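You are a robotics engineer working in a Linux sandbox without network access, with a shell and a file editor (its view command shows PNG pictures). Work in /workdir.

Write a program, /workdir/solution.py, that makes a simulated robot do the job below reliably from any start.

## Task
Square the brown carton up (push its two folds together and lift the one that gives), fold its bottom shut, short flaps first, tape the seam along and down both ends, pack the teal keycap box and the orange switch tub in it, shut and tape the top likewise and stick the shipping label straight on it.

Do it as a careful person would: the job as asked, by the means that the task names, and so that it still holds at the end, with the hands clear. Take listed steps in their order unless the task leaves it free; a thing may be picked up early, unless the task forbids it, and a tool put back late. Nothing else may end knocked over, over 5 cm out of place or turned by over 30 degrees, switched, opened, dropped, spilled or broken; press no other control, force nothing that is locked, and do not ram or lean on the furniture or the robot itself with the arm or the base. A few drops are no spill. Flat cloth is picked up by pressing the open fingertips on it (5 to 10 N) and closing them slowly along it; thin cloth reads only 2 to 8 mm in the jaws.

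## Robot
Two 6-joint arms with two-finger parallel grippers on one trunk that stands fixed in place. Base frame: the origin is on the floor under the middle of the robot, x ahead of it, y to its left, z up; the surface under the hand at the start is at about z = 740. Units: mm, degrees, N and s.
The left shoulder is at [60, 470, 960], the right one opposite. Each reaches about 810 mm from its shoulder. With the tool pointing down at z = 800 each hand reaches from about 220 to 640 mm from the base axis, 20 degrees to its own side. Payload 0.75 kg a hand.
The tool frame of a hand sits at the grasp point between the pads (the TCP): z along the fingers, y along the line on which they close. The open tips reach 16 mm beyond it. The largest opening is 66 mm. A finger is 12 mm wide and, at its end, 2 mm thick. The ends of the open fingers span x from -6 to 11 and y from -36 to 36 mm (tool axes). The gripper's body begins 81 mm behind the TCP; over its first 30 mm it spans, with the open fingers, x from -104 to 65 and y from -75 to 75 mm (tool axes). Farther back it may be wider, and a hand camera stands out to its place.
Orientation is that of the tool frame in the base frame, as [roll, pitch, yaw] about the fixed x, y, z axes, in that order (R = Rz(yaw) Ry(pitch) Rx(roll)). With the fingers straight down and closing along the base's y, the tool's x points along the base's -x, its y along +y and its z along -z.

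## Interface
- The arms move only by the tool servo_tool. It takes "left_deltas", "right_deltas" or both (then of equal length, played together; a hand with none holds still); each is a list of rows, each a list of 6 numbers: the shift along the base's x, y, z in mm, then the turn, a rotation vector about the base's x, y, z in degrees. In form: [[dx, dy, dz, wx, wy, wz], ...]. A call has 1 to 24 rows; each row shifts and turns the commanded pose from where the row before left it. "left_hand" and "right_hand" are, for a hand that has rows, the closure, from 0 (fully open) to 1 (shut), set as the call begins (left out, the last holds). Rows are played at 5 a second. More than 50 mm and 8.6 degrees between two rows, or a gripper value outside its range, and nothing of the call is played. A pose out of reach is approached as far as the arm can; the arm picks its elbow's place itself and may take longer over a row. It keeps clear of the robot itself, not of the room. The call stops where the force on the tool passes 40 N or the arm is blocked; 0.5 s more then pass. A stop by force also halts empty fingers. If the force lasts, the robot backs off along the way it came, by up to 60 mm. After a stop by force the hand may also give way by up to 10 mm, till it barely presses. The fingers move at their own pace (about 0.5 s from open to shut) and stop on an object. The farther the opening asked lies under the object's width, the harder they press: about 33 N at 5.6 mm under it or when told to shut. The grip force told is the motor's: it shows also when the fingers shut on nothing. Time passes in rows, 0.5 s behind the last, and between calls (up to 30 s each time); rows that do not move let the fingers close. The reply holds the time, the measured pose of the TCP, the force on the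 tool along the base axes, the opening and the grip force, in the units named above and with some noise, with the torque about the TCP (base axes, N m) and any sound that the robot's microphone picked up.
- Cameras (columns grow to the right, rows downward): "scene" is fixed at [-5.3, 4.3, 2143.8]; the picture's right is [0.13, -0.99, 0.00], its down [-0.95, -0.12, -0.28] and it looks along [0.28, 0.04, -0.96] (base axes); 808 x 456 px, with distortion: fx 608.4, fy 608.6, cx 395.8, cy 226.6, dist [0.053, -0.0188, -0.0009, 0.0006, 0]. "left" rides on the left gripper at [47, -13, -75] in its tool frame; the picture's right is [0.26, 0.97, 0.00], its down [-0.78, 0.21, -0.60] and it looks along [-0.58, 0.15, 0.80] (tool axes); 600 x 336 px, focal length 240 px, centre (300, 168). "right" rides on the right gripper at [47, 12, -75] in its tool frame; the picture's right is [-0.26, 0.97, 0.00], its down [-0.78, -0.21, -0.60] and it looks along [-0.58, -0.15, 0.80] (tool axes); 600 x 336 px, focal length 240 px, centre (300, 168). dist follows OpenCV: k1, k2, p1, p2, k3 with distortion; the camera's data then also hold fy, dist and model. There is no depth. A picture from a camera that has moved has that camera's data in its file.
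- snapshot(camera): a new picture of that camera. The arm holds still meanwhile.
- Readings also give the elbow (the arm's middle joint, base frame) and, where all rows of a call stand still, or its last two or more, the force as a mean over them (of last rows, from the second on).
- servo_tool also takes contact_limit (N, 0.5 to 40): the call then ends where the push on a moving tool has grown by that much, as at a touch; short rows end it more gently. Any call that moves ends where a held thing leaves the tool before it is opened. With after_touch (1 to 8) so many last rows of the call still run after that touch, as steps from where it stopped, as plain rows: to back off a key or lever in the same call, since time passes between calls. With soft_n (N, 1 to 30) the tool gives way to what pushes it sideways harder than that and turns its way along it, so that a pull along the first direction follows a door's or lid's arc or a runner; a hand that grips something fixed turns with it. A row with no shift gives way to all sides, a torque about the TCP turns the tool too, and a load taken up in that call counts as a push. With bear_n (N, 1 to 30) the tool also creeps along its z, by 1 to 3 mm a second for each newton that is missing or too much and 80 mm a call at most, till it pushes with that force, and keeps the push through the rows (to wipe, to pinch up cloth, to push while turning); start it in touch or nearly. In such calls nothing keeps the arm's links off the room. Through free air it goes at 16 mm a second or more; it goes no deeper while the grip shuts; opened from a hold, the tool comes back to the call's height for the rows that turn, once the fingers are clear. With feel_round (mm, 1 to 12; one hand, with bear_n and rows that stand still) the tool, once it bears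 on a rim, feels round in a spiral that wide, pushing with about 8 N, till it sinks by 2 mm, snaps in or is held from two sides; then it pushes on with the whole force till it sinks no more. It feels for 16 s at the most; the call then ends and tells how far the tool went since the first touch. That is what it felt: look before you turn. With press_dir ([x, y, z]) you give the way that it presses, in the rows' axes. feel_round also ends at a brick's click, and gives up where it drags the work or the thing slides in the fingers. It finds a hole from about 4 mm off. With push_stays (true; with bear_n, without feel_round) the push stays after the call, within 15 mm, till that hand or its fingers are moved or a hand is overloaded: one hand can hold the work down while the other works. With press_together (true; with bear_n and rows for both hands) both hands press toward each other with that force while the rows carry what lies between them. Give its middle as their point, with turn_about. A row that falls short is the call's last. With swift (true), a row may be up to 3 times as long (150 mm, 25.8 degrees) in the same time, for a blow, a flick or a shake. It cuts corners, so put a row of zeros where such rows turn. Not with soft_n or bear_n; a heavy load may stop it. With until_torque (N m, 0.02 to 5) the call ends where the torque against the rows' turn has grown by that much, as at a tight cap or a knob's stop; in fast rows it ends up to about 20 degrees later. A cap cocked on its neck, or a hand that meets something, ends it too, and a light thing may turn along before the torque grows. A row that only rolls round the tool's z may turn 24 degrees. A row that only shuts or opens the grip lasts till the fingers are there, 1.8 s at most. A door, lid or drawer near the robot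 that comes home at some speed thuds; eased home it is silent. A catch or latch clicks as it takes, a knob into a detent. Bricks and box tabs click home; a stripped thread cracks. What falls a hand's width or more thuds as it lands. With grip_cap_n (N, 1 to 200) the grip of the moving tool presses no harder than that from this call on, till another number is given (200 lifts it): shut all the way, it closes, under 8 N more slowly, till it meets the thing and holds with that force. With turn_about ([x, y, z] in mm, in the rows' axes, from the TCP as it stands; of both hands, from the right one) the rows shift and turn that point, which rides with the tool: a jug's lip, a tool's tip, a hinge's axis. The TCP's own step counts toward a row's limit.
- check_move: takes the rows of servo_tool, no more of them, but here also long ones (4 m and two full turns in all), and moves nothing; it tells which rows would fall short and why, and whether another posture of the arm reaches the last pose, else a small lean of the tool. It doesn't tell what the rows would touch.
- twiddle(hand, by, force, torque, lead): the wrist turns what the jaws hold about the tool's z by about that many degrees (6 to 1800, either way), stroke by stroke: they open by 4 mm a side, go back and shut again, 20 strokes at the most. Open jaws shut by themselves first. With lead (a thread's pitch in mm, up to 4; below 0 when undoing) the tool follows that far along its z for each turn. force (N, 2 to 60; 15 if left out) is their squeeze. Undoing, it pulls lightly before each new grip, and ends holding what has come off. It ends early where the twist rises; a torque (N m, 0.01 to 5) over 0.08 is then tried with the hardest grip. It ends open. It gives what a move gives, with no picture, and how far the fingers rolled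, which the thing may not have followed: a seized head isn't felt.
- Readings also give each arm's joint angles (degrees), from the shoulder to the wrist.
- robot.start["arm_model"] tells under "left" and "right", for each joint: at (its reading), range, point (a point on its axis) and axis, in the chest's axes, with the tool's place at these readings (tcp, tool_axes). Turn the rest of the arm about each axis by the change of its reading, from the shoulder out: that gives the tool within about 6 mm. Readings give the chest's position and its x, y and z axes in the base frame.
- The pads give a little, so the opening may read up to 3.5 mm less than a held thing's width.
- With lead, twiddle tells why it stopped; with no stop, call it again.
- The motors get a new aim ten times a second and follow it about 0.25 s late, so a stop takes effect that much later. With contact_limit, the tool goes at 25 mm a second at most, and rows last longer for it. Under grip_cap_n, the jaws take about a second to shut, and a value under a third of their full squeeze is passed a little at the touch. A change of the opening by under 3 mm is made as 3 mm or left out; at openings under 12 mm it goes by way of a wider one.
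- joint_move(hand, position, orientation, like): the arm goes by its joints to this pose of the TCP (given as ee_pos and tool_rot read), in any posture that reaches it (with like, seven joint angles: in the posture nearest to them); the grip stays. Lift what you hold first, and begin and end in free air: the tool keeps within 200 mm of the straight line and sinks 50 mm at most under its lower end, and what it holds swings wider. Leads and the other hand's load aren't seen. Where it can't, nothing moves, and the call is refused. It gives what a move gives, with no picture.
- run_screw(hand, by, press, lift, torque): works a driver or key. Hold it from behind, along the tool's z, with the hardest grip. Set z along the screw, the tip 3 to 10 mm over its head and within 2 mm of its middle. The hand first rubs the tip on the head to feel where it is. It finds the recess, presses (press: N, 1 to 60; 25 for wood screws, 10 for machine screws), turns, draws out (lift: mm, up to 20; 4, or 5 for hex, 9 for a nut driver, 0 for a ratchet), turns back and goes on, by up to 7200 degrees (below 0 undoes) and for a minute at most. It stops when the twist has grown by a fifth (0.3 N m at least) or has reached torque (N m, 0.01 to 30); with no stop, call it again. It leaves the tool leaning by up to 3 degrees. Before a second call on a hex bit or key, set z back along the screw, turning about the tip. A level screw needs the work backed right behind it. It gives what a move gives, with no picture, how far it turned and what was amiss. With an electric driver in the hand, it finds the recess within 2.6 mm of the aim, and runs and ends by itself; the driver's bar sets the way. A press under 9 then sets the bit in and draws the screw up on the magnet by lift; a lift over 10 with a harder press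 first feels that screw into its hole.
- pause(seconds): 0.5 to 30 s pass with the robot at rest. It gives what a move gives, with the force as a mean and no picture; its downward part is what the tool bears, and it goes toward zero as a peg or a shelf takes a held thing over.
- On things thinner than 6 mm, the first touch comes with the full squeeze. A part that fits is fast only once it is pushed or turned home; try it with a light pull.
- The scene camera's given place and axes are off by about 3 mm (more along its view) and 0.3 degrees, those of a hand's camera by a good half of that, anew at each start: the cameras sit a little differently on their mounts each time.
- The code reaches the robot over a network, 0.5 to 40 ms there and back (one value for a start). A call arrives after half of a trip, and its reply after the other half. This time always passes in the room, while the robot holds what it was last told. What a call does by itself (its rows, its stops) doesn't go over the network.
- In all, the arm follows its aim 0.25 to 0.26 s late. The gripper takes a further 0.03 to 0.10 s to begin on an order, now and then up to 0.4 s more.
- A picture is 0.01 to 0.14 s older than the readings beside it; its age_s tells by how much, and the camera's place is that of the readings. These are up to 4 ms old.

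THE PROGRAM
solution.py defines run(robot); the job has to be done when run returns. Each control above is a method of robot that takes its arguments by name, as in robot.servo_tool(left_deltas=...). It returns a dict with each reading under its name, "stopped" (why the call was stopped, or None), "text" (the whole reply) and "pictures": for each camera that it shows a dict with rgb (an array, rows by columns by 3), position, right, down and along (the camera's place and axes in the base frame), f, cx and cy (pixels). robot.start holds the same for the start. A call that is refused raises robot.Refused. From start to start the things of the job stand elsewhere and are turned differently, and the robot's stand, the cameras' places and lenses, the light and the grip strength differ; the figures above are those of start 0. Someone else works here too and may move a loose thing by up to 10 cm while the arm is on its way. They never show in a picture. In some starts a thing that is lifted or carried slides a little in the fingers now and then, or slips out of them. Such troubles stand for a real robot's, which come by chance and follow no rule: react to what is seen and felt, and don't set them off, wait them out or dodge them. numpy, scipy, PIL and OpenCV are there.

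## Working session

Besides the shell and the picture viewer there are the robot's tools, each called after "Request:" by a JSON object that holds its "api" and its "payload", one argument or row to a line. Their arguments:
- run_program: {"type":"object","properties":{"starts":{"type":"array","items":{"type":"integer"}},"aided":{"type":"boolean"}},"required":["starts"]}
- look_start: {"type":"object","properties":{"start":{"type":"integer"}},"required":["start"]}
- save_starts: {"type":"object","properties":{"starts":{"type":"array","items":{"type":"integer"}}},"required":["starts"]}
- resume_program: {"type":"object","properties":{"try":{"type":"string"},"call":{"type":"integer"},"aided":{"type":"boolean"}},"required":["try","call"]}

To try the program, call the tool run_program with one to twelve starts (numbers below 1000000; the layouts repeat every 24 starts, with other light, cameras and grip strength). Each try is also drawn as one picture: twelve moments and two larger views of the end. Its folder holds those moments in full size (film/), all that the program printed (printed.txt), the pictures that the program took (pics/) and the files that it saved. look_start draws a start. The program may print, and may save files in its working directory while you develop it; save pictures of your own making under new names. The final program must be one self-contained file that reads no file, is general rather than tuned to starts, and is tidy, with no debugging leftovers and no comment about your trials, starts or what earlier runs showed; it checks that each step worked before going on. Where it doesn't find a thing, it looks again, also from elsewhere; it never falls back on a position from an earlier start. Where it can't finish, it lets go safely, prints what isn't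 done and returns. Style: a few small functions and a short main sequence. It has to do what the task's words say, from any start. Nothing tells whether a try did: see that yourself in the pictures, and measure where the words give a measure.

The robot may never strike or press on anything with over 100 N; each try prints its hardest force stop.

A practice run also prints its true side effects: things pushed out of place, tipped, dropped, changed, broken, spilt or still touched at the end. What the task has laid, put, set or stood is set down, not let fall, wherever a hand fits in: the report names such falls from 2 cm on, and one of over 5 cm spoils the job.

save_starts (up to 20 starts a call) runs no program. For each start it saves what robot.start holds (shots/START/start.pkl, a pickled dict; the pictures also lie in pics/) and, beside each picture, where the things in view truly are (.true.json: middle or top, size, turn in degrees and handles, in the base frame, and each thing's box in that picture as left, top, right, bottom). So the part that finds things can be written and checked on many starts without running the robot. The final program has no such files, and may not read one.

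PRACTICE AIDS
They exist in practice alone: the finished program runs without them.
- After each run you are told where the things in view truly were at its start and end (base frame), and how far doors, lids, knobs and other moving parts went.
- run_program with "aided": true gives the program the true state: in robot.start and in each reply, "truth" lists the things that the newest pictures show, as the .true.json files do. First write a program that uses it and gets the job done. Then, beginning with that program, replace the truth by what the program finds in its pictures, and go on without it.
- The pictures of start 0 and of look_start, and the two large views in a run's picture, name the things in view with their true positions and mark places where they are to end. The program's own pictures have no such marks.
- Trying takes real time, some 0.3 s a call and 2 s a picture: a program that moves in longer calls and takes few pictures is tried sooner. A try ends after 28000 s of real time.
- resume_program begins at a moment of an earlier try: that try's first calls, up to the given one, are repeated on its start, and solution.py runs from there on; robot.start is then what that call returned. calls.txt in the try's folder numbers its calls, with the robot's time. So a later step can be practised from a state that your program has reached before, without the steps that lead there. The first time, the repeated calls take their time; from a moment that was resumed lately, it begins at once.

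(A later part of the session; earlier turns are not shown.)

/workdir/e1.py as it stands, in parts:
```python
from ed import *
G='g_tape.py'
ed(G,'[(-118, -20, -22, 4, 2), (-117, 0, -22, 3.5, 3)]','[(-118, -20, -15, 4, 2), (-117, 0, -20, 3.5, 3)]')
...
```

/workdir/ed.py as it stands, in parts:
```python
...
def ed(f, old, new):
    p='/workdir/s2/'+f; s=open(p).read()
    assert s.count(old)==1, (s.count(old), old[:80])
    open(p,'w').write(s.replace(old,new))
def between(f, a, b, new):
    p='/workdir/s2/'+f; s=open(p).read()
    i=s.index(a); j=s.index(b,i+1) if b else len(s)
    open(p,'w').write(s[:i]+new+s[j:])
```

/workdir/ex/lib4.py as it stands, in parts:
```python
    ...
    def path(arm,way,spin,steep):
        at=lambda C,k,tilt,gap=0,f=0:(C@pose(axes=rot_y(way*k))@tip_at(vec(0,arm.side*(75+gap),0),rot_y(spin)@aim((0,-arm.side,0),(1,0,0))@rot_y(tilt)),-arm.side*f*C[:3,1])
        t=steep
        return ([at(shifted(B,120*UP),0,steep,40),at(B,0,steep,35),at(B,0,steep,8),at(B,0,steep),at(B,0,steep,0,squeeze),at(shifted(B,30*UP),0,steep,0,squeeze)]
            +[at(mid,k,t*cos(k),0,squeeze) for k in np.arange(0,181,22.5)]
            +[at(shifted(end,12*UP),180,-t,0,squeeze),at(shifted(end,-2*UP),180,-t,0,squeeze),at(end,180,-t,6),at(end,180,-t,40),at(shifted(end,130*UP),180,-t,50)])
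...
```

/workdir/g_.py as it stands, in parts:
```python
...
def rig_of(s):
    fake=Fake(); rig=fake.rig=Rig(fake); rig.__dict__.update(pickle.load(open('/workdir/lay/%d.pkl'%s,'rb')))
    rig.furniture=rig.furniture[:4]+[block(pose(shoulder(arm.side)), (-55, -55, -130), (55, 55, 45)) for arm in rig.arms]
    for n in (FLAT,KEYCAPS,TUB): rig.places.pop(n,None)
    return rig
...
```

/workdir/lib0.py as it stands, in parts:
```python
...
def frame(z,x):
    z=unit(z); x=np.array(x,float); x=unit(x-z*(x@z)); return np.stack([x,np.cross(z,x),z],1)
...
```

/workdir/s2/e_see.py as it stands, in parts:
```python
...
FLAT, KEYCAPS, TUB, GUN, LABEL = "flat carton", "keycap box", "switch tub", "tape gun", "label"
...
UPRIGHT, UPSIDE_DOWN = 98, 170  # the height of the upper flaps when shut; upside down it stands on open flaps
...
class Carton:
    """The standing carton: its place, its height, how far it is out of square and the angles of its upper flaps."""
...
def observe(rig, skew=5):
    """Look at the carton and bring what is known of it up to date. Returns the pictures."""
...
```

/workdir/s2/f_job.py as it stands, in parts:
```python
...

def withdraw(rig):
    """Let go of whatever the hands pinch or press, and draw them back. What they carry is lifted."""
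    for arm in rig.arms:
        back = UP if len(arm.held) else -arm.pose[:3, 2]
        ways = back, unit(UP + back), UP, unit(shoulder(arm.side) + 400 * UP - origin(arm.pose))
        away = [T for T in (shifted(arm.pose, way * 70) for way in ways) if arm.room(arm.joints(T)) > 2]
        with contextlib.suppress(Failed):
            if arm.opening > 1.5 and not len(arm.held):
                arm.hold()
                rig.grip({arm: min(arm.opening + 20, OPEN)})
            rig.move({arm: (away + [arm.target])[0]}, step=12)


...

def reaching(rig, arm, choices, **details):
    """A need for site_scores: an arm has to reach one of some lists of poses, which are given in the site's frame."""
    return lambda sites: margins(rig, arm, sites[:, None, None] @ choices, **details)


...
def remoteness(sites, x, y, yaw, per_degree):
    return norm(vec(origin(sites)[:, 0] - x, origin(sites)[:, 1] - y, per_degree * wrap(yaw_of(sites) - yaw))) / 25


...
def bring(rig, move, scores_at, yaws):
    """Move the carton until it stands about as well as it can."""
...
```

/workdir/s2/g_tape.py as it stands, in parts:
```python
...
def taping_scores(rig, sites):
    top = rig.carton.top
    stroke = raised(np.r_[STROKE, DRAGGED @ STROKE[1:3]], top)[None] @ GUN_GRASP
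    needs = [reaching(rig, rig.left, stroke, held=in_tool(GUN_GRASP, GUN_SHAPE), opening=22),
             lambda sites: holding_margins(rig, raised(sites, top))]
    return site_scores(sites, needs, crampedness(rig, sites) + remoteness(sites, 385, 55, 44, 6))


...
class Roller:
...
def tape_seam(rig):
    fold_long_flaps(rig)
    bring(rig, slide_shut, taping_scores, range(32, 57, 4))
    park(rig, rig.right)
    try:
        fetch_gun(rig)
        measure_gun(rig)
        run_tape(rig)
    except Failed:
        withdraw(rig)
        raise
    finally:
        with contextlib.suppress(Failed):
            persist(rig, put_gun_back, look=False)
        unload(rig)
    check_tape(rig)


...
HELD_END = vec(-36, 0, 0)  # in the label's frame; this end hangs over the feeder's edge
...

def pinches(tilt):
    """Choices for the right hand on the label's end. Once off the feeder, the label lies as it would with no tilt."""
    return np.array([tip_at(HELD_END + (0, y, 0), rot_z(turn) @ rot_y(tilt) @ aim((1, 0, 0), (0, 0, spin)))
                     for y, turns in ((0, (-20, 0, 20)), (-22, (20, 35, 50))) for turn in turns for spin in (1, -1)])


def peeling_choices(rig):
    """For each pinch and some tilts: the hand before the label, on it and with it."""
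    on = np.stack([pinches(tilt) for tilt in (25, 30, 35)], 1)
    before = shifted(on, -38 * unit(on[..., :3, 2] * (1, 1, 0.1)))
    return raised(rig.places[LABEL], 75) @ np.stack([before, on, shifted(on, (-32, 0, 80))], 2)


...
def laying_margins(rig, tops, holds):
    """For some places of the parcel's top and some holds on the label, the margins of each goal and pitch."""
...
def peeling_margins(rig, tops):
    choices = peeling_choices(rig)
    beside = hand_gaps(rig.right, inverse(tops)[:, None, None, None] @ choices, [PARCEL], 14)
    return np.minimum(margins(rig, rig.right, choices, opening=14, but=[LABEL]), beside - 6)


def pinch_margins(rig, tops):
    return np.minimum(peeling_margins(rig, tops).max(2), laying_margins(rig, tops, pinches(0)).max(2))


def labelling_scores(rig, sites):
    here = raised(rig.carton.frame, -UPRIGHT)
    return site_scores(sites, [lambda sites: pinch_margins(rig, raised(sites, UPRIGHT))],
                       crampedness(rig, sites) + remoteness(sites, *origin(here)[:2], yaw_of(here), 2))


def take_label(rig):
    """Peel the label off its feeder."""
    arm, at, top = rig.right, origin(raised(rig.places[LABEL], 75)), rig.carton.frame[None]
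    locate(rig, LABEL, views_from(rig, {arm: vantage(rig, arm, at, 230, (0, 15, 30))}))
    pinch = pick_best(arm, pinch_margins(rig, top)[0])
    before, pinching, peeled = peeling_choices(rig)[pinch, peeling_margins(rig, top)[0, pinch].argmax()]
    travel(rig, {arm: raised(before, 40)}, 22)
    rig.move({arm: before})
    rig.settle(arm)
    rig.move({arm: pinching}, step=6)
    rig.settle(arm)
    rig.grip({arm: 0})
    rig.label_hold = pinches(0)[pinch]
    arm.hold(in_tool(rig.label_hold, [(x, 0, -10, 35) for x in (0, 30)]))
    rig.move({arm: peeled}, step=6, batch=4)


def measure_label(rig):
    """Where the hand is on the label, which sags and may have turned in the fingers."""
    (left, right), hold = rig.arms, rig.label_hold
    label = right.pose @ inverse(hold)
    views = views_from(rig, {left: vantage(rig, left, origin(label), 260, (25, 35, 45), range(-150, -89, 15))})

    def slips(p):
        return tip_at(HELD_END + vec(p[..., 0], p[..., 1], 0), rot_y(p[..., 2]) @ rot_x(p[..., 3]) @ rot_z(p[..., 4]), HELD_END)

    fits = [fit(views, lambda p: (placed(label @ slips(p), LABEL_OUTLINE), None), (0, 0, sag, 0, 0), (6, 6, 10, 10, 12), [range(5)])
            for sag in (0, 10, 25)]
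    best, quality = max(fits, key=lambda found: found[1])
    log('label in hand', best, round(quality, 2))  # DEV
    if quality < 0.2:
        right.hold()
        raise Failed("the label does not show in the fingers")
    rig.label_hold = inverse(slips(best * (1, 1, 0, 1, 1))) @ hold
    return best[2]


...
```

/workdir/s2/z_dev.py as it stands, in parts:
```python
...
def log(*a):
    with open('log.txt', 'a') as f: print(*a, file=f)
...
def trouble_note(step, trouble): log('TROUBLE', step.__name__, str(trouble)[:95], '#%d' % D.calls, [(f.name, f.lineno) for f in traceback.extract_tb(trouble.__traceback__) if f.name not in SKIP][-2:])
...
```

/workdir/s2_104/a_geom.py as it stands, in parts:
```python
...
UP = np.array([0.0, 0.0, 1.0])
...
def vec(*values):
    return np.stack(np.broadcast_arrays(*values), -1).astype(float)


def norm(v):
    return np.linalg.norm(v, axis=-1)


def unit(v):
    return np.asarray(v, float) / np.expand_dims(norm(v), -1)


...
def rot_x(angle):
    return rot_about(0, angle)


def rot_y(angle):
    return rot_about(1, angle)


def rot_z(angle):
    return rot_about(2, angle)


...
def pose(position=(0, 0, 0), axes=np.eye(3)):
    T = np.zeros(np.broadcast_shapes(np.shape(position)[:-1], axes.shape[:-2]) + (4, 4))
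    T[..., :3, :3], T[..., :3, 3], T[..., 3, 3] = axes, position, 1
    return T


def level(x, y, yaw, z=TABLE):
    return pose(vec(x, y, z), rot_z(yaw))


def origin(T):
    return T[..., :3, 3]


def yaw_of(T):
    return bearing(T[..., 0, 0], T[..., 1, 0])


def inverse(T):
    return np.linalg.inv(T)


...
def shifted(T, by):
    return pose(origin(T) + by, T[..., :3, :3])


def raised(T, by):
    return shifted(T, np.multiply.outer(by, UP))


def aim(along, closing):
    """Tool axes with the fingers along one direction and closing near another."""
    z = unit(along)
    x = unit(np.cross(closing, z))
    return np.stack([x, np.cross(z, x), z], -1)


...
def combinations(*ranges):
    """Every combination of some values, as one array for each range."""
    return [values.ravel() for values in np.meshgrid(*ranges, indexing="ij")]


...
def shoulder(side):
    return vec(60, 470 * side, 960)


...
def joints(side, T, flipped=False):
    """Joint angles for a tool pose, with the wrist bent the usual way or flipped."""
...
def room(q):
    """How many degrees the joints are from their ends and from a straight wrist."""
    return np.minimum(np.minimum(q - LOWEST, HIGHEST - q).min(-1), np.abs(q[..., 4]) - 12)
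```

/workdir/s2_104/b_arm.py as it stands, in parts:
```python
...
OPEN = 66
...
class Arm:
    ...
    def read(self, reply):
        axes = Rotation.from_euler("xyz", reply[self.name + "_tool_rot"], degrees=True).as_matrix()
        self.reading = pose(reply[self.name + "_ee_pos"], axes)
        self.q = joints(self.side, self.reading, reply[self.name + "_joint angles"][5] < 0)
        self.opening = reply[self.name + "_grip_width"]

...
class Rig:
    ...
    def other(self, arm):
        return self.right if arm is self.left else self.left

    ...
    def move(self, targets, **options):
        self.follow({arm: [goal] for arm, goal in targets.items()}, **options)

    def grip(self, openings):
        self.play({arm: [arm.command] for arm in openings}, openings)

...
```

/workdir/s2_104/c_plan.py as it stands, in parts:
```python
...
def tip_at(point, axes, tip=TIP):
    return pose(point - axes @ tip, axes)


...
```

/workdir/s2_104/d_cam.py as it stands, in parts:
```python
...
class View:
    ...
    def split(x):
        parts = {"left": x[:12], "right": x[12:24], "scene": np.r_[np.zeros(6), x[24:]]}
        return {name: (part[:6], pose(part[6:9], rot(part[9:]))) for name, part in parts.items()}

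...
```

```bash
cd /workdir && sed -n '/^class Stroke/,$p' s2/f_job.py; sed -n '/^def park/,/^def /p' s2/d_cam.py
```

```text
class Stroke:
    """A plan for a fingertip that pushes a flap to an angle.

    holds are choices for the hand's pose about that fingertip, and force is the push on the flap, outward."""
    opening = 0

    def __init__(self, rig, arm, flap, end, holds, force, obstacles):
        self.arm, self.carton, self.flap, self.holds, self.force = arm, rig.carton, flap, holds, force
        self.begin, self.end = min(rig.carton.flaps[flap], 50), end
        choices = [self.spot(angle) for angle in np.linspace(self.begin, end, 4)] + [self.start(), self.release()[-1]]
        self.holds = holds[best_of(rig, arm, np.stack(choices, 1), [obstacles] * 5, self.opening)]

    def spot(self, angle, off=0, up=0):
        point = self.touch(angle) - (off * np.sign(self.force), 0, 0)
        return shifted(self.holds, apply(self.carton.flap(self.flap, angle), point) + up * UP)

    def start(self):
        return self.spot(self.begin, 20, 50)

    def bend(self):
        return [(self.spot(angle), self.carton.flap(self.flap, angle)[:3, 0] * self.force * min(1, i / 2))
                for i, angle in enumerate(np.linspace(self.begin, self.end, 10))]

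    def release(self):
        angles = np.linspace(self.end, sprung(self.end), 4)[1:]
        return [self.spot(angle, 6 if self.end > 100 else 20) for angle in angles] + [self.spot(angles[-1], 20, 50)]


class Tucking(Stroke):
    """Folds a short flap into the carton."""

    def __init__(self, rig, arm, flap):
        super().__init__(rig, arm, flap, 110, tip_at(0, leaning(10, 20, 28, 36)), -4, own_half(rig.carton, flap))

    def touch(self, angle):
        return vec(4 + max(0, 45 - angle) / 5, 0, 57)


class Wedging(Stroke):
    """Folds the far short flap in between the long walls, which keeps them square, with the inner finger of the open hand.

    The outer finger ends behind the wall, as a stop against the other hand's push."""
    opening = OPEN

    def __init__(self, rig):
        super().__init__(rig, rig.left, FAR, 110, straddles(rig.carton, FAR, (5, 12, 20), range(-20, 21, 5)), -4, own_half(rig.carton, FAR))

    def touch(self, angle):
        return vec(2 + max(0, 30 - angle) / 4, 0, 57 / sin(max(angle, 90)))


class Spreading(Stroke):
    """Bends a long flap outward."""

    def __init__(self, rig, arm, flap):
        super().__init__(rig, arm, flap, -85, tip_at(0, leaning(10, 20, 28)), 4, own_half(rig.carton, flap))

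    def touch(self, angle):
        return vec(-4, 0, 56)


class Shutting(Stroke):
    """Folds a long flap in with the inner finger of the open hand. The outer one ends beside the wall, as a stop."""
    opening = OPEN

    def __init__(self, rig, arm, end):
        flap = LEFT if arm is rig.left else RIGHT
        super().__init__(rig, arm, flap, end, straddles(rig.carton, flap, [20], range(-30, 31, 10)), -5, arm_blocks(rig.other(arm)))

    def touch(self, angle):
        return vec(3 + max(0, -angle) / 3, -30 * self.arm.side, 56)


def own_half(carton, flap):
    """What a hand at a flap has to keep clear of: the neighbouring walls and flaps, and the other hand's half of the carton."""
    return carton.blocks(range(1 - flap % 2, 8, 2)) + [block(carton.flap(flap, 0), (-400, -180, 0), ((-107, -68)[flap % 2], 180, 400))]


def straddles(carton, flap, tilts, leans):
    """Poses of an open hand about its inner fingertip, with the outer one lower and beyond the hinge of a flap."""
    return np.array([tip_at(0, carton.flap(flap, 0)[:3, :3] @ rot_y(tilt) @ aim(-UP, (spin, 0, 0)) @ rot_y(lean), PAD * (1, spin, 1))
                     for spin in (1, -1) for tilt in tilts for lean in leans])


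def push_flaps(rig, strokes, in_turn=False):
    """Push flaps, each with its hand, and let them spring back."""
    travel(rig, {stroke.arm: stroke.start() for stroke in strokes}, {stroke.arm: stroke.opening for stroke in strokes})
    rig.move({stroke.arm: stroke.spot(stroke.begin, 18) for stroke in strokes})
    for group in [[stroke] for stroke in strokes] if in_turn else [strokes]:
        push_along(rig, {stroke.arm: stroke.bend() for stroke in group})
    let_spring(rig, strokes)


def let_spring(rig, strokes):
    rig.wait()
    rig.follow({stroke.arm: stroke.release() for stroke in strokes}, step=14)
    for stroke in strokes:
        rig.carton.flaps[stroke.flap] = sprung(stroke.end)


def pinch_pose(carton, angle, spin, back=0, inward=0):
    """The right hand round the near end of the right long flap."""
    return carton.flap(RIGHT, angle) @ hand((-inward, -56 - back * sin(50), 10 + back * cos(50)), (0, sin(50), -cos(50)), (spin, 0, 0))


def pinch_choices(carton):
    return np.array([[pinch_pose(carton, angle, spin, back) for angle, back in ((-10, 0), (LED, 0), (LED, 100))] for spin in (1, -1)])


def lead_long_flap(rig, spin):
    """The short flaps stand up enough to block the long ones: hold them down and lead the right long flap over them."""
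    (left, right), carton = rig.arms, rig.carton
    first = np.clip(carton.flaps[RIGHT], -15, 20)

    def on_short(axes, angle, off=4, up=0):
        return tip_at(apply(carton.flap(FAR, angle), (off, 8, 50)) + (up - 2) * UP, axes)

    leaned = Carton(carton.frame, carton.top, carton.skew, (90, carton.flaps[LEFT], 90, LED))
    axes = best_axes(rig, left, lambda axes: [on_short(axes, 95), on_short(axes, 50, 15, 50)],
                     [leaned.blocks((1, 5, 7)) + hand_blocks(pinch_pose(carton, LED, spin))], (10, 20, 28))
    above = pinch_pose(carton, first, spin, inward=5)
    travel(rig, {left: on_short(axes, 50, 15, 50), right: raised(above, 90)}, {left: 0, right: 56})
    rig.settle(right)
    push_along(rig, {left: [on_short(axes, 50, 15), on_short(axes, 75), (on_short(axes, 97), -1.5 * UP)],
                     right: [raised(above, 45), raised(above, 18), pinch_pose(carton, first, spin)]})
    rig.move({right: (pinch_pose(carton, 22, spin), -5 * UP)})
    rig.grip({right: 0})
    if right.opening < 1.5:
        raise Failed("the long flap is not between the fingers")
    rig.follow({right: [(pinch_pose(carton, angle, spin), -down * UP) for angle, down in ((31, 6), (40, 4), (LED, 0))]}, step=10, turn=4, batch=3)
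    rig.move({left: on_short(axes, 90, up=100)})
    carton.flaps[[FAR, NEAR, RIGHT]] = 88, 88, LED


def press_flat(rig, arm):
    """Press the long flap on a hand's side flat and keep it so. Returns the stroke."""
    stroke = Shutting(rig, arm, 97)
    travel(rig, {arm: stroke.start()}, OPEN)
    rig.move({arm: stroke.spot(stroke.begin, 18)})
    push_along(rig, {arm: stroke.bend()})
    rig.carton.flaps[stroke.flap] = 90
    return stroke


def crease_long_flaps(rig):
    """Press the long flaps flat in turn, while the other hand holds the short flaps down and the carton in place."""
    (left, right), carton = rig.arms, rig.carton
    if carton.flaps[[LEFT, RIGHT]].max() > 33:
        strokes = [press_flat(rig, arm) for arm in rig.arms[::1 if carton.flaps[LEFT] > carton.flaps[RIGHT] else -1]]
    else:
        spin = (1, -1)[best_of(rig, right, pinch_choices(carton))]
        lead_long_flap(rig, spin)
        strokes = [press_flat(rig, left)]
        rig.move({right: pinch_pose(carton, LED - 8, spin, inward=-9)}, step=3, grips={right: 38})
        rig.move({right: pinch_pose(carton, LED - 8, spin, 100, -9)}, step=12)
        carton.flaps[RIGHT] = sprung(LED)
        strokes.append(press_flat(rig, right))
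    let_spring(rig, strokes)
    carton.flaps[[FAR, NEAR]] = 88


def tuck_short_flaps(rig):
    for _ in range(4):
        angles = rig.carton.flaps
        if angles[[FAR, NEAR]].min() > 52 and abs(rig.carton.skew) < 9:
            return
        slack = rig.carton.top == UPSIDE_DOWN
        push_flaps(rig, [Wedging(rig) if slack else Tucking(rig, rig.left, FAR), Tucking(rig, rig.right, NEAR)], in_turn=slack)
        observe(rig, skew=15)
    raise Failed("the short flaps do not stay folded")


def fold_long_flaps(rig):
    """Crease both long flaps so that they lean far over the short ones."""
    for _ in range(6):
        angles = rig.carton.flaps[[LEFT, RIGHT]]
        if angles.min() > 35:
            return
        bring_to_folding(rig)
        if angles.min() < -18:
            push_flaps(rig, [Shutting(rig, arm, 8) for arm in rig.arms])
        else:
            crease_long_flaps(rig)
        observe(rig)
    raise Failed("the long flaps do not fold over the short ones")


def folding_scores(rig, sites):
    needs = [reaching(rig, rig.right, raised(pinch_choices(Carton(np.eye(4), rig.carton.top)), -TABLE))]
    return site_scores(sites, needs, crampedness(rig, sites) + remoteness(sites, 380, 45, 26, 12))


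def bring_to_folding(rig):
    bring(rig, swivel, folding_scores, range(18, 35, 4))
def park(rig, *arms):
    travel(rig, {arm: forward(arm.side, PARKED[arm.name]) for arm in arms or rig.arms}, OPEN)


def calibrate(rig):
```

```bash
cd /workdir && sed -n '735,764p' runs/105_start54/log.txt | cut -c1-175 | grep -v PIC; grep -n -A10 -m1 "STOP.*meet\|meet the other" runs/105_start50/log.txt | cut -c1-100 | head -3;  grep -n "press_wall" runs/105_start50/log.txt | tail -1; n=$(grep -n "press_wall" runs/105_start50/log.txt | grep -v TROUBLE | tail -1 | cut -d: -f1); sed -n "$n,$((n+8))p" runs/105_start50/log.txt | cut -c1-460
```

```text
 plan views_of_carton:1067 r 19
 #548 views_of_carton:1067 l[ 332  221 1080] e[ 2  1 -5] F[ 0  0 -3] w65.9    C324,122,23 bbf=90 btf=-10 bw=90 fbf=90 ftf=-11 lbf=89 ltf=56 lw=89 rbf=89 rtf=57 rw=89
 #549 views_of_carton:1067 r[ 330 -118 1079] e[ 0  0 -4] F[6 6 2] w65.9    C324,122,23 bbf=90 btf=-10 bw=90 fbf=90 ftf=-11 lbf=89 ltf=56 lw=89 rbf=89 rtf=57 rw=89
 #550 views_of_carton:1067    C324,122,23 bbf=90 btf=-10 bw=90 fbf=90 ftf=-11 lbf=89 ltf=56 lw=89 rbf=89 rtf=57 rw=89
carton #553 P105 q0.34 [356  54  24  -1  61 -13  56 -10] 
site folding_scores:1838 [356.  50.] 26 margins [15] score 9 here 9
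 plan crease_long_flaps:1799 r 16
 plan lead_long_flap:1767 l 16
 #554 lead_long_flap:1770 l[428 100 936] e[ 2  1 -1] F[-7  7 -1] w0.0    C324,122,23 bbf=90 btf=-10 bw=90 fbf=90 ftf=-11 lbf=89 ltf=56 lw=89 rbf=89 rtf=57 rw=89
 #555 lead_long_flap:1770 r[325 -41 945] e[-2  1 -2] F[0 1 3] w56.1    C324,122,23 bbf=90 btf=-10 bw=90 fbf=90 ftf=-11 lbf=89 ltf=56 lw=89 rbf=89 rtf=57 rw=89
 #556 lead_long_flap:1771 r[326 -40 945] e[-1  1 -2] F[ 0  4 -2] w56.1    C324,122,23 bbf=90 btf=-10 bw=90 fbf=90 ftf=-11 lbf=89 ltf=56 lw=89 rbf=89 rtf=57 rw=89
 #557 lead_long_flap:1771 r[327 -42 947] e[ 0 -1  0] F[ 1  6 -2] w56.1    C324,122,23 bbf=90 btf=-10 bw=90 fbf=90 ftf=-11 lbf=89 ltf=56 lw=89 rbf=89 rtf=57 rw=89
 #558 lead_long_flap:1772 l[412  94 860] e[ 3  2 -1] F[ 2 -1  3] w0.0 r[330 -41 877] e[3 0 2] F[0 1 2] w56.1    C324,122,23 bbf=90 btf=-10 bw=90 fbf=90 ftf=-11 lbf=89 ltf=56 l
 #559 lead_long_flap:1772 l[410  92 843] e[3 2 1] F[1 0 4] w0.0 r[332 -44 860] e[3 2 4] F[0 2 2] w56.1    C324,122,23 bbf=90 btf=-10 bw=90 fbf=90 ftf=-11 lbf=89 ltf=71 lw=89 r
 #560 lead_long_flap:1774 r[329 -36 856] e[ 5 -2  1] F[ 0 -7  3] w56.1    C324,122,23 bbf=90 btf=-7 bw=90 fbf=90 ftf=-11 lbf=89 ltf=90 lw=89 rbf=89 rtf=95 rw=89
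 #561 lead_long_flap:1775 r[327 -35 856] e[3 0 1] F[ 0 -5  3] w2.5    C323,119,24 bbf=90 btf=19 bw=90 fbf=90 ftf=-11 lbf=89 ltf=79 lw=89 rbf=89 rtf=95 rw=89
 #562 lead_long_flap:1778 r[328 -32 854] e[ 7 -5  5] F[ 0 -4  4] w2.9    C323,119,24 bbf=90 btf=25 bw=91 fbf=90 ftf=-11 lbf=89 ltf=80 lw=88 rbf=89 rtf=96 rw=88
 #563 lead_long_flap:1778 r[326 -28 853] e[ 6 -1  4] F[ 0 -6  3] w3.1    C322,119,23 bbf=90 btf=33 bw=92 fbf=90 ftf=-11 lbf=89 ltf=81 lw=87 rbf=89 rtf=96 rw=87
 #564 lead_long_flap:1778 r[325 -25 852] e[4 2 3] F[ 0 -6  2] w3.8    C321,119,23 bbf=90 btf=40 bw=92 fbf=90 ftf=-11 lbf=89 ltf=82 lw=87 rbf=89 rtf=96 rw=87
 #565 lead_long_flap:1779 l[407  90 945] e[ 1  0 -3] F[ 1  0 -3] w0.0    C321,119,23 bbf=90 btf=42 bw=92 fbf=90 ftf=-11 lbf=89 ltf=83 lw=87 rbf=89 rtf=96 rw=87
 plan press_flat:1785 l 19
 #566 press_flat:1786 l[329 207 930] e[ 2  0 -4] F[ 5 -4  0] w65.9    C321,119,23 bbf=89 btf=44 bw=92 fbf=90 ftf=-11 lbf=89 ltf=83 lw=87 rbf=89 rtf=96 rw=87
 #567 press_flat:1787 l[330 208 883] e[ 2  2 -2] F[0 0 2] w65.9    C321,119,23 bbf=89 btf=44 bw=92 fbf=90 ftf=-11 lbf=89 ltf=83 lw=87 rbf=89 rtf=96 rw=87
 #568 press_flat:1788 l[343 177 889] e[ 1  2 -3] F[-6  7  0] w65.5    C323,118,23 bbf=89 btf=44 bw=92 fbf=90 lbf=89 ltf=83 lw=87 rbf=89 rtf=96 rw=87
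 #569 press_flat:1788 l[359 162 890] e[8 8 0] F[-6 13  4] w65.1    C336,112,20 bbf=89 btf=45 bw=92 fbf=90 ftf=3 lbf=89 ltf=83 lw=87 rbf=89 rtf=88 rw=87
 #570 press_flat:1788 l[372 151 877] e[13 15  0] F[-5 17  9] w64.7    C351,106,16 bbf=89 btf=45 bw=92 fbf=90 ftf=5 lbf=89 ltf=84 lw=87 rbf=89 rtf=88 rw=87
 #571 press_flat:1788 l[380 144 858] e[16 21  2] F[-6 19 13] w64.3    C361,102,13 bbf=89 btf=45 bw=92 fbf=89 ftf=8 lbf=89 ltf=84 lw=87 rbf=89 rtf=88 rw=87
719:TROUBLE tape_seam a move fell short: row 4 (row 4: the arm would meet the other arm #556 [('catc
720- #557 withdraw:1110 l[ 333  529 1009] e[-2  0 -1] F[3 0 1] w65.9    C413,-227,164 fbf=51
721- #558 withdraw:1111 l[ 317  540 1076] e[ 0 -1  0] F[ 0  0 -4] w65.9    C413,-227,164 fbf=51
719:TROUBLE tape_seam a move fell short: row 4 (row 4: the arm would meet the other arm #556 [('catch', 2095), ('press_wall', 2088)]
 #536 press_wall:2088 l[ 307  -99 1046] e[ 9  2 -7] F[  2 -14  -3] w21.9 slip[-1 -1 -5]    C346,91,-132 bbf=90 bw=90 fbf=90 lbf=90 lw=89 rbf=90 rw=89
 #537 withdraw:1111 l[ 307  -99 1046] e[  0   0 -70] F[  2 -14  -3] w21.9 slip[-1 -1 -5]    C346,91,-132 bbf=90 bw=90 fbf=90 lbf=90 lw=89 rbf=90 rw=89
 #538 withdraw:1110 r[437  77 932] e[-1  5  9] F[5 4 4] w65.6 slip[-1  0 -5]    C347,91,-131 bbf=83 bw=90 fbf=80 lbf=89 lw=89 rbf=89 rw=89
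 #539 park:677 r[ 275 -579  963] e[ -2  -8 -43] F[ 4 -2  0] w65.6 slip[-1 -1 -5]    C447,-62,-166 bbf=47 bw=92 fbf=52 lbf=88 lw=87 rbf=88 rw=87
 #540 park:677 r[ 272 -571 1000] e[-5 -1 -6] F[ 0 -1 -3] w65.6 slip[-1 -1 -5]    C447,-62,-166 bbf=47 bw=92 fbf=52 lbf=88 lw=87 rbf=88 rw=87
 route lower_gun:1955 l 4 0
 #541 lower_gun:1955 l[ 484  458 1121] e[ 40  47 150] F[9 1 0] w21.9 slip[-13  -4   2]    C413,-227,164 fbf=51
 #542 lower_gun:1955 l[ 449  414 1005] e[ 5  3 33] F[ 2  0 -1] w21.9 slip[-13  -5  -1]    C413,-227,164 fbf=51
 #543 lower_gun:1955 l[444 411 971] e[0 0 0] F[1 0 0] w21.9 slip[-13  -4   0]    C413,-227,164 fbf=51
```

```bash
cd /workdir && cat > t_p.py <<'EOF'
import glob,re,sys
for f in sorted(glob.glob('runs/10[2-9]_*/log.txt')):
    L=open(f).read().split('\n'); out=[]
    for i,l in enumerate(L):
        if l.startswith(' plan press_flat') and 'lead_long_flap' in L[i-1]:
            d=dict(re.findall(r'(\w+)=(-?\d+)',L[i-1])); top='ltf' in d and 'rtf' in d and int(d.get('ltf',0))>60 and int(d.get('lbf',0))>85 and int(d.get('fbf',0))>85
            k='t' if top else 'b'
            stuck=any('TROUBLE' in m for m in L[i:i+10])
            w=re.search(r'r\[[^\]]*\] e\[([^\]]*)\] F\[[^\]]*\] w([\d.]+)',L[i-2])
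            out.append('%s led%s short %s,%s e[%s] w%s%s'%(k,max(int(d.get('b'+k+'f',0)),int(d.get('f'+k+'f',0))),d.get('l'+k+'f'),d.get('r'+k+'f'),' '.join(w[1].split()),w[2],' STUCK'*stuck))
    if out: print(f[5:-8].replace('_start','/'),' | '.join(out))
EOF
python3 t_p.py | tail -26
```

```text
103/10 b led43 short 86,86 e[2 -1 0] w2.9
103/20 b led40 short 86,85 e[2 1 1] w4.1
103/23 b led45 short 84,88 e[1 0 -1] w2.7
104/24 b led41 short 88,83 e[-2 2 3] w3.2 | t led44 short 84,91 e[2 3 1] w2.6
104/26 b led43 short 87,85 e[0 1 3] w2.9 | b led90 short 89,89 e[1 0 0] w2.6
104/27 b led40 short 87,84 e[-2 3 2] w4.4 | t led43 short 84,87 e[1 0 0] w3.2
104/29 b led40 short 86,85 e[1 2 2] w4.0 | t led45 short 85,87 e[2 0 0] w2.6
104/37 b led37 short 86,84 e[-1 2 2] w4.5 | t led44 short 84,88 e[1 2 1] w3.0
104/41 b led40 short 86,85 e[1 3 1] w4.1 | b led90 short None,89 e[-2 2 1] w3.1
104/42 b led45 short 85,87 e[0 0 -1] w2.7 | t led45 short 84,88 e[-1 1 0] w2.7
104/43 b led43 short 88,83 e[2 1 2] w2.9 | b led89 short 89,89 e[0 2 1] w2.6
104/44 b led42 short 86,86 e[2 0 2] w3.2 | t led45 short 84,88 e[0 0 -1] w2.7
104/45 b led38 short 88,83 e[1 1 3] w4.4 | b led89 short 89,89 e[3 1 0] w3.0
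104/46 b led37 short 88,82 e[-1 1 2] w4.3 | t led44 short 84,88 e[2 1 -2] w2.7
105/48 b led37 short 88,83 e[-2 2 2] w4.4
105/49 b led44 short 86,86 e[1 0 1] w2.8 | b led0 short 89,89 e[1 -1 -1] w2.4
105/50 b led43 short 86,86 e[0 3 1] w3.0
105/52 b led43 short 86,86 e[-1 3 2] w3.6 | b led90 short None,89 e[-1 0 0] w2.8
105/54 b led44 short 86,86 e[3 1 1] w2.7 | t led42 short 83,96 e[4 2 3] w3.8 STUCK | t led46 short 84,88 e[0 -1 -1] w2.3
105/55 b led42 short 87,85 e[0 1 4] w3.0 | t led45 short 84,88 e[2 1 0] w2.7
105/56 b led45 short 86,86 e[0 1 1] w2.8 | b led90 short 89,89 e[1 -2 -2] w2.4
105/57 b led44 short 86,86 e[2 1 2] w2.8 | t led42 short 83,88 e[1 1 2] w3.1
105/58 b led42 short 87,85 e[2 1 1] w3.0 | b led90 short 89,89 e[0 3 1] w2.6
105/59 b led43 short 85,86 e[0 1 1] w3.2 | t led46 short 85,87 e[0 0 -1] w2.5
105/60 b led44 short 86,86 e[3 0 1] w2.9 | t led45 short 85,87 e[2 0 -1] w2.4
105/66 b led44 short 86,86 e[-1 2 1] w3.0 | t led46 short 85,87 e[1 1 0] w2.6
```

```bash
cd /workdir && grep -B9 -m1 "TROUBLE.*stuck" runs/105_start57/log.txt | cut -c1-190;  grep -h "TROUBLE" runs/10[45]*/log.txt | sed 's/#.*//; s/[0-9]\+/N/g' | sort | uniq -c | sort -rn
```

```text
 route press_flat:1786 r 4 16
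 #628 press_flat:1786 r[410 -67 954] e[-64 -24   5] F[-8 -8 -2] w66.1    C382,114,19 btf=14 bw=90 fbf=90 ftf=90 lbf=89 ltf=90 lw=89 rbf=89 rtf=90 rw=89
 #629 press_flat:1786 r[473 -39 952] e[-2  4  3] F[-10  -9  -2] w66.1    C382,114,19 btf=14 bw=90 fbf=90 ftf=90 lbf=89 ltf=90 lw=89 rbf=89 rtf=90 rw=89
 #630 press_flat:1787 r[470 -32 907] e[-4  9  9] F[3 3 8] w66.1    C382,114,19 btf=19 bw=90 fbf=90 ftf=90 lbf=89 ltf=90 lw=89 rbf=89 rtf=90 rw=89
 #631 press_flat:1788 r[455  -8 889] e[-10  12   1] F[-8 -8  0] w66.1    C382,114,19 btf=14 bw=90 fbf=90 ftf=90 lbf=89 ltf=90 lw=89 rbf=89 rtf=90 rw=89
 #632 press_flat:1788 r[448   3 879] e[-11  11   0] F[ -9 -12   3] w66.1    C382,114,19 btf=17 bw=90 fbf=90 ftf=90 lbf=89 ltf=90 lw=89 rbf=89 rtf=90 rw=89
 #633 press_flat:1788 r[454   3 869] e[-1  2  4] F[ -7 -13   4] w66.1    C382,114,19 btf=21 bw=90 fbf=90 ftf=90 lbf=89 ltf=90 lw=89 rbf=89 rtf=90 rw=89
 #634 press_flat:1788 r[461   2 859] e[ 7 -4  8] F[ -7 -12  10] w66.1    C382,115,19 btf=14 bw=90 fbf=90 ftf=90 lbf=89 ltf=90 lw=89 rbf=89 rtf=90 rw=89
 #635 press_flat:1788 r[462   3 859] e[ 9 -5 24] F[-2 -7 27] w66.1    C382,115,20 btf=14 bw=90 fbf=90 ftf=90 lbf=89 ltf=90 lw=89 rbf=89 rtf=90 rw=89
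TROUBLE fold_flaps a flap is stuck #635 [('crease_long_flaps', 1805), ('press_flat', 1788)]
     15 TROUBLE set_aside the switch tub is not to be seen 
      9 TROUBLE stick_label the right hand cannot get to where it is needed 
      4 TROUBLE tape_seam the carton is not to be seen as it should be 
      4 TROUBLE clear_table the switch tub is not to be seen 
      3 TROUBLE tape_seam the long flaps do not press shut 
      3 TROUBLE put_gun_back the tape gun does not go back to its place 
      2 TROUBLE tape_seam the left arm does not reach [ N. -N. N.] 
      2 TROUBLE tape_seam a move fell short: row N (row N: the arm would meet the other arm 
      2 TROUBLE set_aside the keycap box is not in the fingers 
      2 TROUBLE run the right hand cannot get to where it is needed 
      2 TROUBLE fold_flaps a flap is stuck 
      1 TROUBLE tape_seam the tape gun runs off the seam 
      1 TROUBLE tape_seam a move fell short: stopped in row N (left hand): the held thing left the tool 
      1 TROUBLE set_aside a move fell short: stopped in row N (right hand): the held thing left the tool 
      1 TROUBLE set_aside a finger came down on the switch tub 
      1 TROUBLE run the switch tub is not to be seen 
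      1 TROUBLE run the long flaps do not press shut 
      1 TROUBLE run the carton is not to be seen as it should be 
      1 TROUBLE put_gun_back the left arm finds no clear way 
      1 TROUBLE fold_flaps a move fell short: stopped in row N (right hand): the held thing left the tool 
      1 TROUBLE fill a move fell short: stopped in row N (right hand): the force on the tool passed its limit at N  
      1 TROUBLE clear_table the toppled switch tub does not stay in one place 
```

```bash
cd /workdir && grep -B24 -m1 "TROUBLE.*stuck" runs/105_start57/log.txt | head -16 | cut -c1-200; grep -B5 "TROUBLE fill a move fell" runs/10[45]*/log.txt | cut -c1-230
```

```text
 #616 lead_long_flap:1778 r[365 -38 848] e[ 1 -2  2] F[-1 -5  2] w3.1    C364,119,23 btf=34 bw=91 fbf=90 ftf=-11 lbf=89 ltf=82 lw=88 rbf=89 rtf=97 rw=88
 #617 lead_long_flap:1778 r[365 -35 848] e[1 1 2] F[-2 -8  3] w3.1    C363,119,23 btf=42 bw=92 fbf=90 ftf=-11 lbf=89 ltf=83 lw=87 rbf=89 rtf=98 rw=87
 #618 lead_long_flap:1779 l[442  74 945] e[-3 -6 -3] F[ 0  1 -3] w0.0    C363,119,23 btf=42 bw=92 fbf=90 ftf=-11 lbf=89 ltf=83 lw=87 rbf=89 rtf=88 rw=87
 plan press_flat:1785 l 19
 route press_flat:1786 l 4 16
 #619 press_flat:1786 l[375 196 934] e[-1 -4 -2] F[ 1 -1  3] w66.1    C363,119,23 btf=43 bw=92 fbf=90 ftf=-11 lbf=89 ltf=84 lw=87 rbf=89 rtf=88 rw=87
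 #620 press_flat:1787 l[375 197 885] e[-2 -2 -2] F[ 1 -1  2] w66.1    C363,120,23 btf=43 bw=92 fbf=90 ftf=-11 lbf=89 ltf=84 lw=87 rbf=89 rtf=88 rw=87
 #621 press_flat:1788 l[388 166 889] e[-1 -2 -4] F[-8  6  0] w65.5    C366,118,23 btf=43 bw=92 fbf=90 ftf=5 lbf=89 ltf=84 lw=87 rbf=89 rtf=88 rw=87
 #622 press_flat:1788 l[403 150 888] e[ 5  3 -1] F[-7 11  4] w65.0    C377,110,21 btf=44 bw=92 fbf=90 ftf=9 lbf=89 ltf=84 lw=87 rbf=89 rtf=88 rw=87
 #623 press_flat:1788 l[414 132 882] e[9 3 6] F[-5 10 11] w65.5    C383,109,20 btf=45 bw=91 fbf=89 ftf=29 lbf=89 ltf=85 lw=89 rbf=89 rtf=87 rw=89
 #624 press_flat:1788 l[418 116 860] e[ 7 -1  4] F[-2  6  6] w66.1    C382,110,20 btf=46 bw=90 fbf=89 ftf=62 lbf=89 ltf=88 lw=89 rbf=89 rtf=87 rw=89
 #625 press_flat:1788 l[419 112 838] e[ 7 -3  5] F[ 3  0 10] w66.1    C381,111,21 btf=46 bw=90 fbf=89 ftf=90 lbf=89 ltf=89 lw=89 rbf=89 rtf=89 rw=89
 #626 crease_long_flaps:1802 r[368 -44 854] e[ 1 -1 -1] F[ 2  9 -3] w38.6    C382,115,19 btf=16 bw=90 fbf=89 ftf=90 lbf=89 ltf=90 lw=89 rbf=89 rtf=90 rw=89
 #627 crease_long_flaps:1803 r[281 -36 901] e[ 2 -1 -2] F[ 0  2 -3] w38.4    C382,115,19 btf=14 bw=90 fbf=89 ftf=90 lbf=89 ltf=90 lw=89 rbf=89 rtf=90 rw=89
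 plan press_flat:1785 r 19
 route press_flat:1786 r 4 16
runs/104_start27/log.txt- #434 take_hold:1166 r[ 374 -337  813] e[ 1 -2 -2] F[0 1 1] w66.0    C337,122,25 bbf=90 btf=-38 bw=90 fbf=90 ftf=-40 lbf=89 lw=89 rw=89
runs/104_start27/log.txt- #435 take_hold:1167 r[ 373 -336  815] e[ 1 -1  0] F[ 0 -1 -4] w66.0    C337,122,25 bbf=90 btf=-38 bw=90 fbf=90 ftf=-40 lbf=89 lw=89 rw=89
runs/104_start27/log.txt- #436 take_hold:1167 r[ 373 -334  816] e[1 1 1] F[ 5  4 -3] w66.0    C337,122,25 bbf=90 btf=-38 bw=90 fbf=90 ftf=-40 lbf=89 lw=89 rw=89
runs/104_start27/log.txt- #437 take_hold:1167 r[ 373 -334  816] e[1 1 1] F[ 5  2 -2] w66.0    C337,122,25 bbf=90 btf=-38 bw=90 fbf=90 ftf=-40 lbf=89 lw=89 rw=89
runs/104_start27/log.txt- #438 take_hold:1168 r[ 372 -333  789] e[ 0  2 18] F[0 1 5] w66.0  STOP stopped in row 5 (right hand): the force on the tool passed its limit at 40 N (the readings are from after the stop); th  C337,122,25
runs/104_start27/log.txt:TROUBLE fill a move fell short: stopped in row 5 (right hand): the force on the tool passed its limit at 40  #438 [('carry', 1221), ('take_hold', 1168)]
```

```bash
cd /workdir && python3 - <<'EOF'
import sys; sys.path.insert(0,'/workdir')
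from ed import *
between('f_job.py','def withdraw(rig)','def reaching(','''def draw_back(rig, arm, attempt):
    """Move a hand clear, in another direction at each attempt. Returns whether it came away."""
    start, back = origin(arm.pose), UP if len(arm.held) else -arm.pose[:3, 2]
    apart = unit((start - origin(rig.other(arm).pose)) * (1, 1, 0))
    ways = unit(np.array([back, UP + back, UP, UP + apart, shoulder(arm.side) + 400 * UP - start]))
    away = [T for T in shifted(arm.pose, 90 * ways) if arm.room(arm.joints(T)) > 2] or [arm.target]
    with contextlib.suppress(Failed):
        rig.move({arm: away[attempt % len(away)]}, step=12)
    return norm(origin(arm.pose) - start) > 50


def withdraw(rig):
    """Let go of whatever the hands pinch or press, and draw them back. What they carry is lifted."""
    for arm in rig.arms:
        if arm.opening > 1.5 and not len(arm.held):
            with contextlib.suppress(Failed):
                rig.grip({arm: min(arm.opening + 35, OPEN)})
    waiting = rig.arms
    for attempt in range(6):
        waiting = [arm for arm in waiting if not draw_back(rig, arm, attempt)]


def persist(rig, step, tries=5, look=True):
    """Do a step; where it goes wrong, draw back, look at the carton and do it anew."""
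    for attempt in range(1, tries + 1):
        try:
            if look and attempt > 1 and rig.carton and FLAT not in rig.places:
                observe(rig, skew=12)
            return step(rig)
        except Failed as trouble:
            trouble_note(step, trouble)  # DEV
            withdraw(rig)
            if attempt == tries:
                raise
            print(f"{trouble}: trying again")


''')
ed('g_tape.py','remoteness(sites, 385, 55, 44, 6)','remoteness(sites, 385, 60, 42, 6)')
ed('g_tape.py','bring(rig, slide_shut, taping_scores, range(32, 57, 4))','bring(rig, slide_shut, taping_scores, range(34, 55, 4))')
EOF
./mk.sh; grep -n "def shifted" -A4 s2/a_geom.py; grep -n "persist(" s2/*.py | cut -c1-120; cat t_l2.py; for r in 104_start42 105_start66; do sed -n '/STAGE tape_seam/,$p' runs/$r/log.txt | tac | sed '/STAGE tape_seam/q' | tac | grep -v "^ " | head -14 | cut -c1-150; done; grep -h "label in hand" runs/10[45]*/log.txt | cut -c14-60 | tr '\n' ';'
```

```text
109:def shifted(T, by):
110-    return pose(origin(T) + by, T[..., :3, :3])
111-
112-
113-def raised(T, by):
s2/f_job.py:45:def persist(rig, step, tries=5, look=True):
s2/g_tape.py:349:            persist(rig, put_gun_back, look=False)
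s2/h_main.py:35:            persist(rig, step)
s2/h_main.py:41:            persist(rig, step, look=False)
s2/z_dev.py:133:                persist(rig, STEPS[D.step], tries=TRIES); stage(rig, STEPS[D.step].__name__)
from g_ import *
import time
G_=labelling_scores.__globals__; G_['site_note']=lambda *a:0
def best(rig,ys,yaws):
    sites=level(*combinations(np.arange(max(rig.edge + 100, 320), 440, 12), ys, yaws))
    t=time.time(); s=labelling_scores(rig,sites); i=s.argmax(); tops=raised(sites[i:i+1],UPRIGHT); P=G_['pinches']
    pm=pinch_margins(rig,tops)[0]; k=pm.argmax(); lm=laying_margins(rig,tops,P(0))[0,k]
    return '%s %d s%.0f pinch%d peel%.0f lay%.0f g%d (%.1fs)'%(origin(sites[i])[:2].round(),yaw_of(sites[i]),s[i],k,peeling_margins(rig,tops)[0,k].max(),lm.max(),lm.argmax()//3,time.time()-t)
old=G_['pinches']
def more(tilt):
    return np.array([tip_at(HELD_END + (0, y, 0), rot_z(turn) @ rot_y(tilt) @ aim((1, 0, 0), (0, 0, spin)))
                     for y, turns in ((0, (-20, 0, 20)), (-22, (20, 35, 50,65)),(22,(-20,-35))) for turn in turns for spin in (1, -1)])
for s in (17,18):
    rig=rig_of(s); rig.carton=Carton(level(390,35,44),UPRIGHT,0,[90]*4)
    for nm,G,P,ys,yaws in (('both',(26,-26),old,range(-40,150,15),range(0,49,8)),('far',(26,),old,range(-40,230,15),range(-16,73,8)),('pinch',(26,),more,range(-40,150,15),range(0,49,8)),('all',(26,-26),more,range(-40,230,15),range(-16,73,8))):
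        G_['LAYINGS']=list(itertools.product([pose((0,y,0),rot_z(t)) for y in G for t in (0,180)],(30,38,46))); G_['pinches']=P
        print(s,nm,best(rig,ys,yaws))
== STAGE tape_seam call 720 t 1130 cpu 122 grip 33.5 MB 315
carton #726 P125 q0.23 [389  32  43   0  90  90  90  90] true [388.  31.  42.  -1.  90.  90.  90.  90.]
find label m0.00 q0.19 [373  55] 131 err [-179.8 -123.5] 166.9
site labelling_scores:2267 [358. 140.] 48 margins [-1] score -6 here -37
carton #738 P128 q0.21 [356 138  48   0  90  90  90  90] true [355. 137.  47.  -1.  90.  90.  90.  90.]
site labelling_scores:2267 [358. 140.] 48 margins [-1] score -1 here -4
find label m0.90 q0.47 [591  53] -36 err [-0.5  0.7] -0.8
plan take_label:2275 r -4
plan lay_label:2318 r -4
carton #761 P133 q0.24 [355 137  48   0  90  90  90  90] 
label in hand [ -1.2   1.3   7.5 -11.4   1.2] 0.38
plan lay_label:2321 r -999
TROUBLE stick_label the right hand cannot get to where it is needed #765 [('stick_label', 2354), ('lay_label', 2321)]
carton #772 P137 q0.23 [357 138  48   0  90  90  90  90] true [355. 137.  47.  -1.  90.  90.  90.  90.]
== STAGE tape_seam call 719 t 1183 cpu 177 grip 33.5 MB 314
carton #725 P130 q0.21 [399  36  44   0  90  90  90  90] true [398.  35.  45.  -1.  90.  90.  90.  90.]
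find label m0.00 q0.04 [362  75] 66 err [-202.1 -115.9] 101.9
site labelling_scores:2318 [386. 155.] 40 margins [5] score 0 here -999
carton #737 P133 q0.23 [388 156  41   0  90  90  90  90] true [387. 154.  41.  -1.  90.  90.  90.  90.]
site labelling_scores:2318 [387.6 155.9] 41 margins [5] score 5 here 5
find label m0.82 q0.49 [595  54] -34 err [0.9 0.8] 0.1
carton #760 P138 q0.30 [388 154  42   0  90  90  90  90] 
label in hand [-1.   0.2  4.9 -7.8 -0.3] 0.41
plan lay_label:2372 r -999
TROUBLE stick_label the right hand cannot get to where it is needed #764 [('stick_label', 2405), ('lay_label', 2372)]
carton #771 P142 q0.25 [388 154  42   0  90  90  90  90] 
plan lay_label:2369 r -999
TROUBLE stick_label the right hand cannot get to where it is needed #771 [('stick_label', 2405), ('lay_label', 2369)]
 [ 0.1 -4.4  4.4 -2.3  0.9] 0.41; [-1.2 -2.1  6.5  0.1 -0.9] 0.44; [ -2.9   1.7   9.2 -12.6   3.1] 0.43; [ -1.1  -1.3   3.7 -11.    1. ] 0.37; [-0.6 -4.   4.2  0.1 -2.5] 0.43; [ -3.    1.7   5.1 -10.    3.3] 0.42; [ -1.2   1.3   7.5 -11.4   1.2] 0.38; [-5.4 -3.5  1.9  1.7  3.1] 0.38; [-1.  -2.9  6.  -0.6  1.4] 0.42; [ -2.4   2.7   7.5 -10.7   0.5] 0.41; [-0.4  4.2  5.4 -9.8  3.9] 0.41; [-0.6 -2.3  5.3  0.6 -2.5] 0.4; [-1.9 -1.   3.6 -9.5  2.3] 0.39; [-2.6  1.   4.5 -8.9  0.6] 0.37; [  0.4   2.1   6.7 -11.8  -0.8] 0.39; [-3.5 -1.5  2.2 -8.7  2.1] 0.38; [ -5.2   2.3   7.7 -10.8   1.1] 0.4; [ -2.   -0.8   7.2 -12.1   3.5] 0.39; [-3.7  0.   3.1 -8.8  3. ] 0.37; [-5.  -1.1  3.9 -8.5  2.1] 0.44; [-1.   0.2  4.9 -7.8 -0.3] 0.41;
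```

```bash
cd /workdir && python3 - <<'EOF'
import sys; sys.path.insert(0,'/workdir')
from ed import *
between('g_tape.py','def pinches(tilt)','def peeling_choices','''def pinches(tilt, droop=0):
    """Choices for the right hand on the label's end."""
    return np.array([tip_at(HELD_END + (0, y, 0), rot_x(droop * (y < 0)) @ rot_z(turn) @ rot_y(tilt) @ aim((1, 0, 0), (0, 0, spin)))
                     for y, turns in ((0, (-20, 0, 20)), (-22, (20, 35, 50))) for turn in turns for spin in (1, -1)])


LABEL_HOLDS = pinches(0, droop=9)  # off the feeder, the label lies along the fingers; held by a corner, it droops


''')
ed('g_tape.py','laying_margins(rig, tops, pinches(0))','laying_margins(rig, tops, LABEL_HOLDS)')
ed('g_tape.py','rig.label_hold = pinches(0)[pinch]','rig.label_hold = LABEL_HOLDS[pinch]')
ed('g_tape.py','''    rig.label_hold = inverse(slips(best * (1, 1, 0, 1, 1))) @ hold
    return best[2]''','''    rolls = vec(0, 4, -4, 8, -8, 12)  # laying it a little aslant is better than not reaching
    holds = inverse(slips(best * (1, 1, 0, 1, 1) + vec(0, 0, 0, rolls, 0))) @ hold
    scores = laying_margins(rig, rig.carton.frame[None], holds)[0].max(1)
    log('rolls', scores)  # DEV
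    rig.label_hold = holds[(np.minimum(scores, 0) - np.abs(rolls)).argmax()]
    return best[2]''')
EOF
./mk.sh; cat > t_l2.py <<'EOF'
from g_ import *
import time
G_=labelling_scores.__globals__; G_['site_note']=lambda *a:0
def best(rig,ys,yaws):
    sites=level(*combinations(np.arange(max(rig.edge + 100, 320), 440, 12), ys, yaws))
    t=time.time(); s=labelling_scores(rig,sites); i=s.argmax(); tops=raised(sites[i:i+1],UPRIGHT)
    pm=pinch_margins(rig,tops)[0]; k=pm.argmax(); lm=laying_margins(rig,tops,G_['LABEL_HOLDS'])[0,k]
    return '%s %d s%.0f pinch%d peel%.0f lay%.0f g%d (%.1fs)'%(origin(sites[i])[:2].round(),yaw_of(sites[i]),s[i],k,peeling_margins(rig,tops)[0,k].max(),lm.max(),lm.argmax()//3,time.time()-t)
for s in (3,5,6,10,14,17,18,21):
    rig=rig_of(s); rig.carton=Carton(level(385,60,42),UPRIGHT,0,[90]*4)
    print(s,origin(rig.places[LABEL])[:2].round(),round(yaw_of(rig.places[LABEL])),best(rig,range(-40,180,15),range(0,49,8)),'|', best(rig,range(-40,230,15),range(-16,81,8)) if s in (17,18) else '')
EOF
python3 t_l2.py
```

```text
3 [603.  18.] -20 [362.  80.] 40 s9 pinch8 peel10 lay17 g0 (3.1s) | 
5 [546.  23.] -13 [368. 110.] 40 s8 pinch8 peel12 lay13 g2 (4.1s) | 
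6 [554.  66.] -12 [344. 125.] 40 s7 pinch8 peel12 lay13 g2 (3.9s) | 
10 [582.  72.] 19 [374. 140.] 32 s7 pinch3 peel10 lay18 g0 (2.5s) | 
14 [577.   0.] 7 [390.  65.] 48 s9 pinch6 peel13 lay12 g2 (3.1s) | 
17 [600.  93.] 35 [386.  65.] 40 s-1 pinch8 peel-1 lay17 g0 (3.3s) | [386.  65.] 40 s-1 pinch8 peel-1 lay17 g0 (6.0s)
18 [592.  53.] -35 [382. 170.] 48 s-2 pinch11 peel6 lay3 g0 (2.7s) | [358. 170.] 56 s2 pinch11 peel6 lay8 g0 (6.1s)
21 [ 496. -121.] -17 [380.  65.] 40 s10 pinch8 peel15 lay17 g0 (3.7s) | 
```

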